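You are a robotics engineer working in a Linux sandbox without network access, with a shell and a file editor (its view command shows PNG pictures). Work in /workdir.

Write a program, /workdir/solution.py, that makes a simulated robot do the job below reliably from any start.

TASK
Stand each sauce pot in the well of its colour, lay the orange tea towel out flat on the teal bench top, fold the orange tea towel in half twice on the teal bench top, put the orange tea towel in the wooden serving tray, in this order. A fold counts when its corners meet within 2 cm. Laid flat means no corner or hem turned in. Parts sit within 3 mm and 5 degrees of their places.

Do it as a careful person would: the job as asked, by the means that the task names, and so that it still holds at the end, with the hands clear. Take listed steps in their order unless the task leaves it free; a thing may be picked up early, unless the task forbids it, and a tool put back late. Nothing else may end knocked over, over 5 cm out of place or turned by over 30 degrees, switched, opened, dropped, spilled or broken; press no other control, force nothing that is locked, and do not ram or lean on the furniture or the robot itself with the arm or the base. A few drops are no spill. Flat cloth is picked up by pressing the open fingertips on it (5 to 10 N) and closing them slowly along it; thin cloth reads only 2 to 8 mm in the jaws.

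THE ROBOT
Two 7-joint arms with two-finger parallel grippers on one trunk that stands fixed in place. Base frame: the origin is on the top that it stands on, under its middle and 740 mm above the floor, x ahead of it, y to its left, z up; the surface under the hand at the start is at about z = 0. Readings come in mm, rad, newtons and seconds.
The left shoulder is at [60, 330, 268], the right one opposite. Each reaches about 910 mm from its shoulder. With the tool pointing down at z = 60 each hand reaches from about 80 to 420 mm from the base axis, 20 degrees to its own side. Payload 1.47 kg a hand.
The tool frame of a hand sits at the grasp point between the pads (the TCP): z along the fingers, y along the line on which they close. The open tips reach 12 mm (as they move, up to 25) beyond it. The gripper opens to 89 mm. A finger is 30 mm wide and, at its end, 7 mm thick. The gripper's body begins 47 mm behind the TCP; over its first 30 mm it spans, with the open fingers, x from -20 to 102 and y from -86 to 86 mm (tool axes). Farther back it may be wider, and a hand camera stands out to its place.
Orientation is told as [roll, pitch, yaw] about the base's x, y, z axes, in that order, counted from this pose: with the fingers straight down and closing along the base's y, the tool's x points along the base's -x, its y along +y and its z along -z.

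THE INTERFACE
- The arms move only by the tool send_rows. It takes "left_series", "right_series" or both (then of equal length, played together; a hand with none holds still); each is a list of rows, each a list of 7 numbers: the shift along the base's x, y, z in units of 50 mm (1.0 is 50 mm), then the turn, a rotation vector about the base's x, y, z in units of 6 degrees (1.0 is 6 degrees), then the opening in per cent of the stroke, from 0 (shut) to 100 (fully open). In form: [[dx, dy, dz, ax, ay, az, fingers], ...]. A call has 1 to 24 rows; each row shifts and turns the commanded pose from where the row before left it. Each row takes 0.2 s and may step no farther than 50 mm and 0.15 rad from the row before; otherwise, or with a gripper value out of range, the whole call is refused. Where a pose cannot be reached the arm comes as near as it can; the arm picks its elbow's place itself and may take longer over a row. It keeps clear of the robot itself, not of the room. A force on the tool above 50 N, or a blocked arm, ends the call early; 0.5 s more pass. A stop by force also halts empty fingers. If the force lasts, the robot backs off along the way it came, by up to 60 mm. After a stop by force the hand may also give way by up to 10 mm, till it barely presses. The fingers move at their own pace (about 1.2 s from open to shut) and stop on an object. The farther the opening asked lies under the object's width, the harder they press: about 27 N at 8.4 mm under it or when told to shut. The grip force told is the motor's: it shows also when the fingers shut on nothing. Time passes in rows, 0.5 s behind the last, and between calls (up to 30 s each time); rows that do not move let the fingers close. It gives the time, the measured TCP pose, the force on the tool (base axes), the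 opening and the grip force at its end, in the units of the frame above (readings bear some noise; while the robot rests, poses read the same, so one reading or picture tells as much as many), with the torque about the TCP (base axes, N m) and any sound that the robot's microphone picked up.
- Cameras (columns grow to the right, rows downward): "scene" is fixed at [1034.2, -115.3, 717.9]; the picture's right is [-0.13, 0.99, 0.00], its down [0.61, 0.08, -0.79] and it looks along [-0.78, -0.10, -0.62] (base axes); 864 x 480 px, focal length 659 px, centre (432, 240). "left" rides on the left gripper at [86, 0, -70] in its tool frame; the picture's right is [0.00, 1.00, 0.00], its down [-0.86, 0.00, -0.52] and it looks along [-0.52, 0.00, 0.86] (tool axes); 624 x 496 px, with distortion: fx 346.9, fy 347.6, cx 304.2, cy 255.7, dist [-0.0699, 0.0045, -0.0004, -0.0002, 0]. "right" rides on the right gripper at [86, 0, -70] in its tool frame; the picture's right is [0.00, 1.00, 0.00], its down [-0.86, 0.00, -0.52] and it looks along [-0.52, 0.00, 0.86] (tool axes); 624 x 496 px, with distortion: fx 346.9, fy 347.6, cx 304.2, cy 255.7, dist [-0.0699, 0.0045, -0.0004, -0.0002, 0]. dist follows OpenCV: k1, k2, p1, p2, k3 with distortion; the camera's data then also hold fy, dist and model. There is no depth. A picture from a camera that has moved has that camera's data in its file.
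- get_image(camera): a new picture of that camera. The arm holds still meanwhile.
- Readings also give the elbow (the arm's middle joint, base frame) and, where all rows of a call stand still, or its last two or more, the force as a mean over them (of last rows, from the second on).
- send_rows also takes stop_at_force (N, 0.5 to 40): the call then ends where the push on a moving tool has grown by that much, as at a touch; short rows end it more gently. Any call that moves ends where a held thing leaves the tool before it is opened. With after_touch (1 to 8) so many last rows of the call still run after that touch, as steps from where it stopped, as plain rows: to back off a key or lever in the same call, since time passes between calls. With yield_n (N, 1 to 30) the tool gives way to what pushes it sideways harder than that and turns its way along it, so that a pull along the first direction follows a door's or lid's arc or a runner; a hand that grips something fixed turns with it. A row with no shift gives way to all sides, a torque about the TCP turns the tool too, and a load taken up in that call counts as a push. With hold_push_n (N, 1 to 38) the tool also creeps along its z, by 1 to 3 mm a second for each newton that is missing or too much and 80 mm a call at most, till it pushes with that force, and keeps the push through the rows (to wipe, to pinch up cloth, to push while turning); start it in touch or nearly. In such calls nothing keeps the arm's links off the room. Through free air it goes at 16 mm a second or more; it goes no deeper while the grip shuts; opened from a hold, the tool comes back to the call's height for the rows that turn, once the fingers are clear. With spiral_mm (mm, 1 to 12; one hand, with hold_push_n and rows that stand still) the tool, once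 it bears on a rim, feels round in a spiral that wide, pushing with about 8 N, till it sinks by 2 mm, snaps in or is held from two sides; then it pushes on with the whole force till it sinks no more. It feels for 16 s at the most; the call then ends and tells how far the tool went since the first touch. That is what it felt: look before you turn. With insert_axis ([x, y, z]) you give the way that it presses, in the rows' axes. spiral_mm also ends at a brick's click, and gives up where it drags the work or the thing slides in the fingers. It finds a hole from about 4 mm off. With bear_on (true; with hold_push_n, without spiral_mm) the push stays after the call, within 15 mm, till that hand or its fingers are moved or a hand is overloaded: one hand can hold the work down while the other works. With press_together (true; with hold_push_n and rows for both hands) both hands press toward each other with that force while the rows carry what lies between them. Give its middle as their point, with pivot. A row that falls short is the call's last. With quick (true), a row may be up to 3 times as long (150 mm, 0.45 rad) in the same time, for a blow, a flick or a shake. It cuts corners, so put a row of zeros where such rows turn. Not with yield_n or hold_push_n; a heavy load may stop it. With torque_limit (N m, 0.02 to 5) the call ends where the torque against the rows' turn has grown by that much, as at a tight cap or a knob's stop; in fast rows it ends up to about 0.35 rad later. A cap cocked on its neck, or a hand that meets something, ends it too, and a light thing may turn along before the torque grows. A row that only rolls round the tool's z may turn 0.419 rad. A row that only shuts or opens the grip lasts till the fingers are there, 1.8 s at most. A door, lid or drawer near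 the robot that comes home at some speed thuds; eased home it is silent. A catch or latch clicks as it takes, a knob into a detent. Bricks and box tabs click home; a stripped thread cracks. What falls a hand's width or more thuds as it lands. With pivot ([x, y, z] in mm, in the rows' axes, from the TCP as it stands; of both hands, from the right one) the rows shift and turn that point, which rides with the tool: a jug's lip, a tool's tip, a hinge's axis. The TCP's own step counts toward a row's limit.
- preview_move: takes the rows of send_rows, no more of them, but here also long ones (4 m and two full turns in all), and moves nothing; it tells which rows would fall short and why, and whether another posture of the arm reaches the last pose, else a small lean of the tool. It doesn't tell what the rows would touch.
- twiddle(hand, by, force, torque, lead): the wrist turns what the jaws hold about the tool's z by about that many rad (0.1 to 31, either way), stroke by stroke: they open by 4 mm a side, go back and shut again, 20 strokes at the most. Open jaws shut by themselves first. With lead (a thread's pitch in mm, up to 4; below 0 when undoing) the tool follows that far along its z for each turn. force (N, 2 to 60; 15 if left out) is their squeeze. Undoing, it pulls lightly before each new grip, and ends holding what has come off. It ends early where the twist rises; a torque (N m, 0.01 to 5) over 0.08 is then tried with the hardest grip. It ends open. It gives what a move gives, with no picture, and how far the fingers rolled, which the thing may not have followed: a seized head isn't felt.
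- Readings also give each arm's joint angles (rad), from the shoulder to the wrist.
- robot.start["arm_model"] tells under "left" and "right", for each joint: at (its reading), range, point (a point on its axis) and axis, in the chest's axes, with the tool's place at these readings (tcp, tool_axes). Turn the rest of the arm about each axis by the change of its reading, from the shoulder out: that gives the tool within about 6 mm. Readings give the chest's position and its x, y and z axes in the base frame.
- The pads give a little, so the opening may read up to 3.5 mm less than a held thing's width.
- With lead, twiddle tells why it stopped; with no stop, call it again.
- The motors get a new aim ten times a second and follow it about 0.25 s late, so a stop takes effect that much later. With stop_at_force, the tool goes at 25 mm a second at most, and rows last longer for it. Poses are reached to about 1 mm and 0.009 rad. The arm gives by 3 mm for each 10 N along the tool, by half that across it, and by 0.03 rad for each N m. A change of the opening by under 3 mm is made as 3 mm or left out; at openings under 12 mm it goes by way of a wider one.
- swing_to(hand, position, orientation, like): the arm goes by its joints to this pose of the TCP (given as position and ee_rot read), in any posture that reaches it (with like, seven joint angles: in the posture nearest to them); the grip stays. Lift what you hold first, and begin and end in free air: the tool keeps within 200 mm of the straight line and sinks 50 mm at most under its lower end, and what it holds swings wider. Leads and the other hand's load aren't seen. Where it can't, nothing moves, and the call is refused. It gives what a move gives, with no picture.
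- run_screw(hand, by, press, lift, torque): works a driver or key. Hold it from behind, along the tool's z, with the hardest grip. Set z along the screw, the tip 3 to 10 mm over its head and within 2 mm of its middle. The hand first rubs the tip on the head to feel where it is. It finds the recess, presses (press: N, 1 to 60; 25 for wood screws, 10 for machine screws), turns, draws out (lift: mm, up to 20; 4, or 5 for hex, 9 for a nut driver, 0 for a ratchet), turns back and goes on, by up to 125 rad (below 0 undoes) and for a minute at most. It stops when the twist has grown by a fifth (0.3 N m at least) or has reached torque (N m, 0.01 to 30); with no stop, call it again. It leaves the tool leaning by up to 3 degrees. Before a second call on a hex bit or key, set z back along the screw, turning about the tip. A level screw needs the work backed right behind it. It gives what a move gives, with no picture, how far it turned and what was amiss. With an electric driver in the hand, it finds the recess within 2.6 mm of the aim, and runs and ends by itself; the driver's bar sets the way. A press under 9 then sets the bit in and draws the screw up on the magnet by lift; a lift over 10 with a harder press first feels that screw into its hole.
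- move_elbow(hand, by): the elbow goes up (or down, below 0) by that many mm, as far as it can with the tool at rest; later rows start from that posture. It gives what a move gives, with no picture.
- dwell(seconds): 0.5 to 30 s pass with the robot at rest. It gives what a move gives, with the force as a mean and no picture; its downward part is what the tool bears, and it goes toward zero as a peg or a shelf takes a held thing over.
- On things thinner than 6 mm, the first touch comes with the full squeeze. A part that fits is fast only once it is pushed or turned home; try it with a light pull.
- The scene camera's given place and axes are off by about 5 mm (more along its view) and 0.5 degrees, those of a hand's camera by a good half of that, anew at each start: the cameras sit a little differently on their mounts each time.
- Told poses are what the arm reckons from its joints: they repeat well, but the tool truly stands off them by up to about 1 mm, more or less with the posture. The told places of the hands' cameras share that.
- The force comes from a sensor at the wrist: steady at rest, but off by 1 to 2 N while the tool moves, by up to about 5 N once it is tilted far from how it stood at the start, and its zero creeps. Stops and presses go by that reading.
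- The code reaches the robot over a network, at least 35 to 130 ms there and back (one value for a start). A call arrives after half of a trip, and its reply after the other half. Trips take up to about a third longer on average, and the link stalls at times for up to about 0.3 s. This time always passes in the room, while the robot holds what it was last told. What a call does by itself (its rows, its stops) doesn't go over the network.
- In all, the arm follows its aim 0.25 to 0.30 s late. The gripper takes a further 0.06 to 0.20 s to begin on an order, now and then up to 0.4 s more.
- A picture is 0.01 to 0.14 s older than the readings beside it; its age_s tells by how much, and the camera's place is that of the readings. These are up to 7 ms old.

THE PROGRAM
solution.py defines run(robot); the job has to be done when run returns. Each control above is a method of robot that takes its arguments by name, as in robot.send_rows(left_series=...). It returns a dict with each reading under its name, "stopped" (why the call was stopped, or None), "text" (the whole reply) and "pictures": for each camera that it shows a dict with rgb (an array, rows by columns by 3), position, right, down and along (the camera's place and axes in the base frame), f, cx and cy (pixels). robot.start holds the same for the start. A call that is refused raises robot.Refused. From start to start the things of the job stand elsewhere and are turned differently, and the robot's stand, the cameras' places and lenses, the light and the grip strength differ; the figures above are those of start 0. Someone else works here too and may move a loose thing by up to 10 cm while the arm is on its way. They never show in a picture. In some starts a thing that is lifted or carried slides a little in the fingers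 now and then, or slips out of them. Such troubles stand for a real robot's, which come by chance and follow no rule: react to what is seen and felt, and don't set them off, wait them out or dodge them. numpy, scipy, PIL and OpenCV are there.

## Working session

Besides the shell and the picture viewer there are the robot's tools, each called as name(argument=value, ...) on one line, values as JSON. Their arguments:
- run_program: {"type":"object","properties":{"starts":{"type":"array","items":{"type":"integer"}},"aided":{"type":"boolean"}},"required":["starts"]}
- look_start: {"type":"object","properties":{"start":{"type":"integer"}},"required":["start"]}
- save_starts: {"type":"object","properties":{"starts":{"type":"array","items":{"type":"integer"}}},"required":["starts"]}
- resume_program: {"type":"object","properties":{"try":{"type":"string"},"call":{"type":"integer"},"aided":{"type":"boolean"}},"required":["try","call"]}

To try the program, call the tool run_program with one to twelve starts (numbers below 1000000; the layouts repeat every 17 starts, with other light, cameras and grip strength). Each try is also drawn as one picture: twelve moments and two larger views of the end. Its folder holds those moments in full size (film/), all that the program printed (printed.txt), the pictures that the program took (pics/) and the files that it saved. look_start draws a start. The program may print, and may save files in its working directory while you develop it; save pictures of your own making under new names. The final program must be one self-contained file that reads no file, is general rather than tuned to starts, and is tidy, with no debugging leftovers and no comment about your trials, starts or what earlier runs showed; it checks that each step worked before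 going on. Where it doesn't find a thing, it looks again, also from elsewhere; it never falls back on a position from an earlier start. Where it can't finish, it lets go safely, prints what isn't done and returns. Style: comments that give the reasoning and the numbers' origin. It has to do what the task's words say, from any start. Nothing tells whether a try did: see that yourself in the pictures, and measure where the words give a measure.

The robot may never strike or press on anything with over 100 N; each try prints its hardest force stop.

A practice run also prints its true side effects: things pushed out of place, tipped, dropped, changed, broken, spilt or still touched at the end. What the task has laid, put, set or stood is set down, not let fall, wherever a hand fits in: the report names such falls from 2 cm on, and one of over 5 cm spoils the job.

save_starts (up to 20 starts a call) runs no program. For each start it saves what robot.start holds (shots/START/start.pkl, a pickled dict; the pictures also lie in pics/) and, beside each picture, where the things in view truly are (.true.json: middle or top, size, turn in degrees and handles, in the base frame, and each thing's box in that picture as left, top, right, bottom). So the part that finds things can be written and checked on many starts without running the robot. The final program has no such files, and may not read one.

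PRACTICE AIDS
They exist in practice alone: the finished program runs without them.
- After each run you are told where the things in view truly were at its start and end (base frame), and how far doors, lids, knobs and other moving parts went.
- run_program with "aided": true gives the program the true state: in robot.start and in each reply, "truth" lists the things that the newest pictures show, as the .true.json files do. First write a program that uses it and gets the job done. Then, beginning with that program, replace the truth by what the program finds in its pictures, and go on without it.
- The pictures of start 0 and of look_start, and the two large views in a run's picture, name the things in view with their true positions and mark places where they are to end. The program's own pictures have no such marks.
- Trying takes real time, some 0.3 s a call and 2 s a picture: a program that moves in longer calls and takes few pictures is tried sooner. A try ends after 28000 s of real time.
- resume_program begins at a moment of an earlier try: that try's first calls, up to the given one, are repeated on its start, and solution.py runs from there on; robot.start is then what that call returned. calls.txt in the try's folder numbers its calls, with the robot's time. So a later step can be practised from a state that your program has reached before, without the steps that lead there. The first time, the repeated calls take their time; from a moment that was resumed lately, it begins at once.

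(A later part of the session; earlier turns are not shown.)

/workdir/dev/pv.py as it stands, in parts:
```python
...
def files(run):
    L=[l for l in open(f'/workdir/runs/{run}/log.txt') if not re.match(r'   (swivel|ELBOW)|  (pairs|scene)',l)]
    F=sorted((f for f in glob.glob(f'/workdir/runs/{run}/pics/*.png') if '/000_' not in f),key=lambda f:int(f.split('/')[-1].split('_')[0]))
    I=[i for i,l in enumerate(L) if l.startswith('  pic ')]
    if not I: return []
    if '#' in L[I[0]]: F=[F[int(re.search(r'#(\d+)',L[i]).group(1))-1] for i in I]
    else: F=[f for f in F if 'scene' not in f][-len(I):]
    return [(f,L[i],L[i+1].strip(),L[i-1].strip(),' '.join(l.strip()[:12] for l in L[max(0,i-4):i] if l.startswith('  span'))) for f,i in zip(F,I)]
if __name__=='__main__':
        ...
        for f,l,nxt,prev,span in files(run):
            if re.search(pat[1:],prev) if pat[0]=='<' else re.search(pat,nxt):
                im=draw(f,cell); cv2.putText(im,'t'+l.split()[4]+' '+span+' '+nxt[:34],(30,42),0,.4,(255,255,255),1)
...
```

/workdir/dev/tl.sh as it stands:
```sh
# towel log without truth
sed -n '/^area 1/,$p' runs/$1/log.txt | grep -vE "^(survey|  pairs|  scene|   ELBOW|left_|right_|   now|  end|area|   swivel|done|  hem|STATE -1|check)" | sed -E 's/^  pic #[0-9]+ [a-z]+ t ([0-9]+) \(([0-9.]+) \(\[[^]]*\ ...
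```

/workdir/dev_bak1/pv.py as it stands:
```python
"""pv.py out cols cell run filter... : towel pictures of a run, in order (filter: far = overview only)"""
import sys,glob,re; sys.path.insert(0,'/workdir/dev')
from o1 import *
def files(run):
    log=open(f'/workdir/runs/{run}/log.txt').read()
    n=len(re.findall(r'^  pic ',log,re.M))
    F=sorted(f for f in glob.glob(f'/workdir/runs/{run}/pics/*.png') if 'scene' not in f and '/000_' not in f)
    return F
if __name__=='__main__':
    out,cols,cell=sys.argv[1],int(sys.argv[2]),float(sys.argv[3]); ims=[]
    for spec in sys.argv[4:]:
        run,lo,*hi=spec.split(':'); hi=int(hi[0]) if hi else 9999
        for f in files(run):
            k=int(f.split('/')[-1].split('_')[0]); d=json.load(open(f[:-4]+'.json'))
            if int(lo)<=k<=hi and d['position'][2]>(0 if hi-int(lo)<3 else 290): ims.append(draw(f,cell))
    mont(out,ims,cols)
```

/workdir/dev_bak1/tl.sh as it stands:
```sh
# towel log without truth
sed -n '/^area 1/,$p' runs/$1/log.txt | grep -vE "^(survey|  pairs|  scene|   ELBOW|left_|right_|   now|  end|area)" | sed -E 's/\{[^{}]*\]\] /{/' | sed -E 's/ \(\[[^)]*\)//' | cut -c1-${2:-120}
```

```bash
cd /workdir; for s in 39 41 45 47 48; do echo "== $s"; sh dev/tl.sh 033_start$s 50; done; grep -hE "^  hem|^FLATTEN|^area" runs/033_start11/log.txt | cut -c1-100 | head -24
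```

```text
== 39
<0.275 [166,133]>; 
heap 209; <0.262 [60.8,94.7]>; p(9.9); <0.207 [190,24]>; l 339; <0.0899 [103,42]>; p(2.4); span 444 -1; lay 0 0; <0.463 [70.4,69.1]>; <0.457 [66.5,38.8]>; 
heap 284; <0.415 [65.6,85.3]>; p(2.4); <0.546 [242,60]>; 
heap 312; <0.441 [90.6,56.0]>; p(0); p(4.1); <0.337 [115,33]>; l 331; <0.125 [55.4,65.1]>; p(2.7); span 434 -1; lay 0 0; <0.551 [231,35]>; <0.543 [230,32]>; 
hem 406; p(2.4 2.7); span 304 1; lay 45 45; drag 70; <0.843 [374,234]>; DRAG [1.0,-0.04] 451; DRAG [-1.0,0.04] 451; DRAG [1.0,-0.04] 451; DRAG [-1.0,0.04] 451; DRAG [0.04,1.0] 451; drag 64.3; <0.942 [394,259]>; 
heap 465; <0.507 [86,104]>; p(2.4); <0.316 [236,33]>; l 359; <0.117 [82.5,94.4]>; p(3.1); span 443 -1; lay 0 0; <0.566 [67.3,47.2]>; 
hem 546; MOVED; <0.578 [68.7,50.2]>; 
hem 557; MOVED; <0.576 [67.3,47.6]>; 
hem 568; MOVED; <0.577 [67.1,48.5]>; 
heap 579; <0.498 [214,55]>; p(7.1); <0.242 [177,35]>; l 326; <0.134 [95.4,53.5]>; p(7.1); span 431 -1; lay 0 0; <0.484 [86.8,65.2]>; <0.48 [97.2,65.7]>; 
hem 659; p(3.1 4.1); span 341 1; lay 45 15; drag 75; <0.6 [74.0,56.3]>; 
heap 704; <0.425 [70,153]>; p(2.4); <0.347 [270,28]>; l 383; <0.105 [70.2,55.3]>; p(11.2); span 444 -1; lay 0 0; <0.601 [213,38]>; 
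hem 778; p(2.7 3.1); span 278 1; lay 45 60; drag 70; <0.594 [315,34]>; 
heap 821; <0.36 [145,27]>; p(2.7); <0.271 [130,31]>; l 401; <0.0653 [82.8,34.2]>; p(3.7); span 444 -1; lay 0 0; <0.593 [204,38]>; 
hem 903; p(2.7 4.1); span 268 1; lay 45 60; drag 70; <0.68 [247,30]>; 
heap 948; <0.316 [133,51]>; p(2.7); <0.276 [218,29]>; l 388; <0.0771 [81.5,28.5]>; p(3.1); span 443 -1; lay 0 0; GIVEUP time; 
== 41
<0.25 [91,116]>; 
heap 237; <0.225 [60.0,56.0]>; p(2.3); <0.356 [273,38]>; l 391; <0.125 [80.8,53.5]>; p(2.9); span 444 -1; lay 0 0; <0.488 [66.6,24.8]>; 
hem 308; p(6.8 3.6); span 266 1; lay 60 30; drag 70; <0.629 [208,99]>; 
heap 346; <0.434 [181,42]>; p(4); <0.278 [112,29]>; l 384; <0.091 [139,64]>; p(2.9); span 440 -1; lay 0 0; <0.548 [76.6,25.9]>; <0.542 [74.7,26.8]>; 
heap 418; <0.431 [72.6,35.8]>; p(0); p(2.9); <0.263 [166,37]>; l 262; <0.408 [271,53]>; <0.402 [218,34]>; 
trailed 473; <0.299 [158,28]>; p(2.3); <0.261 [195,46]>; l 363; <0.124 [102,73]>; p(2.9); span 442 -1; lay 0 0; <0.561 [83.0,54.1]>; 
hem 540; p(2.9 2.3); span 308 1; lay 60 30; drag 70; <0.859 [378,225]>; DRAG [1.0,-0.02] 578; drag 12.9; <0.883 [372,237]>; DRAG [-1.0,0.02] 596; drag 40.9; <0.933 [383,247]>; DRAG [1.0,-0.01] 615; drag 35.6; <0.949 [382,259]>; DRAG [-1.0,0.02] 633; drag 34; <0.971 [389,277]>; 
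STATE 0 650; p(2.9 2.3); <0.499 [390,140]>; 
STATE 1 684; p(5.2); <0.242 [188,137]>; 
STATE 2 709; 
TRAY left [350,-128] -180 82 [408,35,22] 18.9 717; p(4.3); OFF 484 left [349,-178,101] [352,-180,108] 180 [0.; <0.239 [187,135]>; 
STATE 2 736; 
TRAY left [349,-133] -179 82.1 [408,35,22] 18.9 74; p(4.3); OFF 502 left [350,-184,100] [351,-185,108] 180 [0.; <0.239 [193,132]>; 
STATE 2 761; 
TRAY left [348,-138] -177 82.2 [408,36,22] 20.1 76; p(4.3); <0.236 [191,133]>; 
STATE 2 787; 
TRAY left [353,-148] -177 82.3 [408,36,22] 20 794; p(4.9); OFF 538 left [355,-199,101] [358,-200,108] 183 [0.; <0.241 [194,134]>; 
STATE 2 812; 
TRAY left [349,-149] -174 82.2 [408,35,22] 20.2 81; p(4.9); <0.24 [195,132]>; 
STATE 2 838; 
TRAY left [347,-160] -172 82.2 [408,35,22] 21.3 84; p(7.9); <0.239 [193,133]>; 
STATE 2 862; 
TRAY right [350,-171] -172 -97.8 [305,61,22] 21.1 ; p(11.5); <0.228 [151,105]>; p(2.3); <0.175 [115,113]>; 
heap 948; <0.184 [129,113]>; p(12.8); <0.256 [162,32]>; l 237; GIVEUP time; 
== 45
<0.194 [131,70]>; 
heap 198; <0.261 [180,61]>; p(4.4); <0.178 [95.8,46.4]>; l 278; <0.324 [108,45]>; 
trailed 235; <0.219 [132,44]>; p(0); p(11.1); <0.359 [150,33]>; l 328; <0.178 [152,89]>; p(5.5); OFF 204 left [316,-99,67] [320,-104,74] 76.9 [0.0,; STOP 205  7 (left hand): the force on the tool pas; STOP 206  1 (left hand): the force on the tool pas; <0.334 [205,55]>; 
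heap 307; <0.281 [194,48]>; p(4.8); <0.317 [98.1,38.3]>; l 322; <0.121 [72.0,64.3]>; p(4.1); OFF 239 left [313,-110,68] [314,-115,74] 117 [0.0,; span 402 -1; lay 0 0; <0.582 [130,90]>; <0.586 [96.2,94.4]>; 
hem 374; p(2.2 2.2); span 326 1; lay 45 0; drag 80; <0.707 [321,173]>; 
heap 417; <0.286 [132,28]>; p(3.3); <0.247 [199,31]>; l 339; <0.119 [109,109]>; p(11.8); span 383 -1; lay 0 0; OFF 312 left [278,-49,102] [281,-52,108] 90 [0.0,0; <0.592 [100,73]>; 
hem 485; p(2.2 3.3); span 333 1; lay 45 0; drag 80; <0.739 [381,201]>; DRAG [1.0,-0.08] 534; drag 45; <0.747 [383,198]>; 
hem 553; p(3 2.2); span 307 -1; lay 0 0; drag 50; <0.845 [392,224]>; <0.837 [392,226]>; DRAG [-1.0,-0.01] 597; drag 36.9; <0.904 [389,239]>; DRAG [1.0,-0.03] 616; DRAG [-1.0,0.03] 616; drag 19.3; <0.941 [392,252]>; DRAG [1.0,-0.02] 636; drag 25.9; <0.98 [392,275]>; CORNER 10.7 656; <0.983 [392,275]>; 
STATE 0 673; p(3 2.2); <0.498 [398,137]>; 
STATE 1 703; p(6.3); <0.255 [200,140]>; 
STATE 2 728; 
TRAY left [332,7] 4.03 90.6 [236,501,22] 25.1 738; p(7.8); OFF 479 left [336,-41,101] [339,-43,108] 4.16 [0.0; <0.246 [197,135]>; 
STATE 2 763; 
TRAY left [336,0] 1.74 91 [236,501,22] 25.2 773; p(4.1); <0.243 [195,134]>; 
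STATE 2 797; 
TRAY left [342,-11] -0.853 91 [236,501,22] 25.3 80; p(5.9); OFF 515 left [340,-62,102] [345,-64,108] -0.652 [0; <0.242 [195,134]>; 
STATE 2 831; 
TRAY left [347,-19] -2.38 90.6 [236,500,22] 25.4 8; p(4.8); <0.242 [195,134]>; 
STATE 2 866; 
TRAY left [350,-24] -5.91 90.7 [236,501,22] 25.5 8; p(4.8); <0.244 [196,138]>; 
STATE 2 899; 
TRAY left [351,-29] -6.43 91 [235,501,22] 25.6 909; p(6.7); <0.239 [192,135]>; 
STATE 2 933; 
TRAY left [352,-35] -187 -89.4 [236,501,22] 25.6 9; p(7.8); GIVEUP time; 
== 47
<0.248 [136,60]>; 
heap 188; <0.225 [106,24]>; p(3.6); <0.299 [121,50]>; l 284; <0.431 [109,42]>; <0.431 [101,35]>; 
trailed 230; <0.319 [95.8,56.8]>; p(2.7); <0.243 [226,42]>; l 345; <0.101 [110,54]>; p(2.7); span 444 -1; lay 0 0; <0.594 [216,30]>; <0.594 [216,29]>; 
heap 306; <0.084 [23.4,34.1]>; p(2.7); <0.283 [116,36]>; l 299; <0.603 [149,31]>; <0.604 [149,32]>; 
trailed 351; <0.0721 [75.3,29.6]>; p(2.7); <0.292 [135,41]>; l 336; <0.146 [69.6,49.3]>; p(2.4); span 438 -1; lay 0 0; <0.471 [68.2,35.7]>; <0.478 [67.6,35.3]>; 
heap 430; <0.168 [154,37]>; p(12.1); <0.265 [139,32]>; l 387; <0.108 [71.6,46.6]>; p(2.4); span 444 -1; lay 0 0; <0.461 [65.6,26.6]>; 
hem 500; p(6.8 0.3); OFF 333 left [342,-315,100] [343,-319,108] 56.9 [-; <0.458 [72.0,36.6]>; 
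hem 523; p(4.8 2); span 268 1; lay 60 45; drag 70; <0.499 [190,33]>; 
heap 564; <0.235 [189,38]>; p(3.6); <0.245 [245,35]>; l 312; <0.115 [117,92]>; p(11.6); span 364 -1; lay 0 0; <0.401 [110,52]>; 
heap 629; <0.148 [122,32]>; p(3.6); <0.248 [151,27]>; l 297; <0.43 [259,55]>; <0.434 [251,56]>; 
hem 666; p(2.7 2.7); span 309 1; lay 60 45; drag 70; <0.365 [357,96]>; <0.363 [361,94]>; 
heap 716; <0.194 [148,21]>; p(4.1); <0.241 [232,31]>; l 321; <0.126 [116,74]>; p(2.4); span 442 -1; lay 0 0; <0.554 [79.9,44.6]>; <0.561 [79.3,44.9]>; 
heap 788; <0.113 [41.0,36.2]>; p(2.7); <0.2 [131,29]>; l 282; <0.325 [236,59]>; <0.329 [192,62]>; 
trailed 832; <0.183 [184,54]>; p(6.5); <0.252 [248,31]>; l 348; <0.0986 [82.3,55.6]>; p(4.1); span 436 -1; lay 0 0; <0.532 [103,49]>; <0.543 [107,56]>; 
heap 913; <0.277 [90.9,34.4]>; p(4.4); <0.22 [120,38]>; l 335; <0.0814 [109,42]>; p(4.1); span 431 -1; lay 0 0; GIVEUP time; 
== 48
<0.194 [115,60]>; 
heap 354; <0.118 [126,27]>; p(7.7); <0.259 [89.4,44.0]>; l 283; <0.413 [110,41]>; 
hem 395; p(4.8 2.9); span 293 -1; lay 0 0; drag 80; <0.475 [65.5,56.5]>; 
hem 441; p(4.5 6.7); span 277 -1; lay 0 0; drag 80; <0.762 [267,184]>; 
hem 484; p(3.5 6.4); OFF 322 left [459,-225,66] [460,-228,74] 74.8 [0.0; span 311 1; lay 60 30; drag 70; <0.865 [199,224]>; DRAG [1.0,-0.05] 521; DRAG [-1.0,0.05] 521; drag 49.3; <0.971 [390,268]>; CORNER 11.7 541; <0.977 [391,273]>; CORNER 14.2 554; <0.985 [393,277]>; 
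STATE 0 566; p(2.9 2.9); <0.511 [396,141]>; 
STATE 1 600; p(3.5); <0.478 [384,130]>; 
STATE 1 612; p(4.5); <0.469 [376,128]>; 
STATE 1 625; p(3.5); <0.465 [372,129]>; 
heap 638; <0.318 [164,27]>; p(3.2); <0.196 [158,29]>; l 276; <0.335 [169,41]>; <0.335 [183,43]>; 
trailed 681; <0.235 [156,52]>; p(4.5); <0.138 [117,37]>; l 234; <0.305 [277,36]>; <0.301 [278,41]>; 
trailed 722; <0.123 [53.5,18.2]>; p(4); <0.258 [180,34]>; l 303; <0.145 [92.4,47.8]>; p(11.2); span 397 -1; lay 0 0; <0.387 [343,45]>; <0.38 [342,46]>; 
hem 796; p(4 4); span 323 1; lay 60 30; drag 70; <0.381 [376,93]>; <0.379 [375,92]>; 
hem 841; p(3.2 2.9); OFF 548 left [494,-216,67] [494,-218,74] 90 [0.0,0; span 327 1; lay 60 30; drag 70; <0.605 [398,161]>; <0.603 [396,159]>; 
hem 880; p(2.9 2.9); span 307 -1; lay 0 0; drag 80; <0.94 [389,250]>; DRAG [-1.0,-0.04] 922; drag 27.8; <0.945 [385,254]>; DRAG [1.0,0.02] 940; drag 39.5; GIVEUP time; 
area 1 [362,-9] 23.5 0
FLATTEN heap 205
FLATTEN heap 233
  hem [443,-108] 2 0.791 None 1 None
  hem [442,0] 8 0.901 None 1 None
FLATTEN heap 305
  hem [421,-10] 8 0.861 None 1 None
FLATTEN trailed 347
  hem [454,-151] 8 0.903 None 1 None
  hem [458,-15] 3 0.891 None 1 None
FLATTEN heap 416
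  hem [415,66] 3 0.891 None 1 None
FLATTEN heap 494
FLATTEN heap 524
  hem [450,-93] 8 0.889 None 1 None
  hem [458,18] 2 0.895 None 1 None
FLATTEN heap 590
  hem [474,-154] 7 0.837 None 1 None
FLATTEN heap 659
  hem [427,-168] 2 0.741 None 1 None
FLATTEN heap 734
  hem [425,-33] 2 0.751 None 1 None
FLATTEN heap 802
  hem [446,-143] 6 0.76 None 1 None
```

```bash
cd /workdir; python3 - <<'E'
p='dev/pv.py'; s=open(p).read()
s=s.replace("""if re.search(pat[1:],prev) if pat[0]=='<' else re.search(pat,nxt):""","""if re.search(pat[1:],prev) if pat[0]=='<' else re.search(pat[1:],span) and nxt.startswith('STATE') if pat[0]=='@' else re.search(pat,nxt):""")
s=s.replace("""L[max(0,i-4):i] if l.startswith('  span')""","""L[max(0,i-4):i] if l.startswith(('  span','  drag'))""")
open(p,'w').write(s)
E
python3 dev/pv.py v/a.png 6 2.2 '@span (3[6-9]|4)' 033_start11 033_start31 033_start35 033_start37 033_start39 033_start41 033_start45 033_start47 033_start48; python3 -c "
import cv2; print(cv2.imread('/workdir/v/a.png').shape)"
```

```text
(1211, 1476, 3)
```

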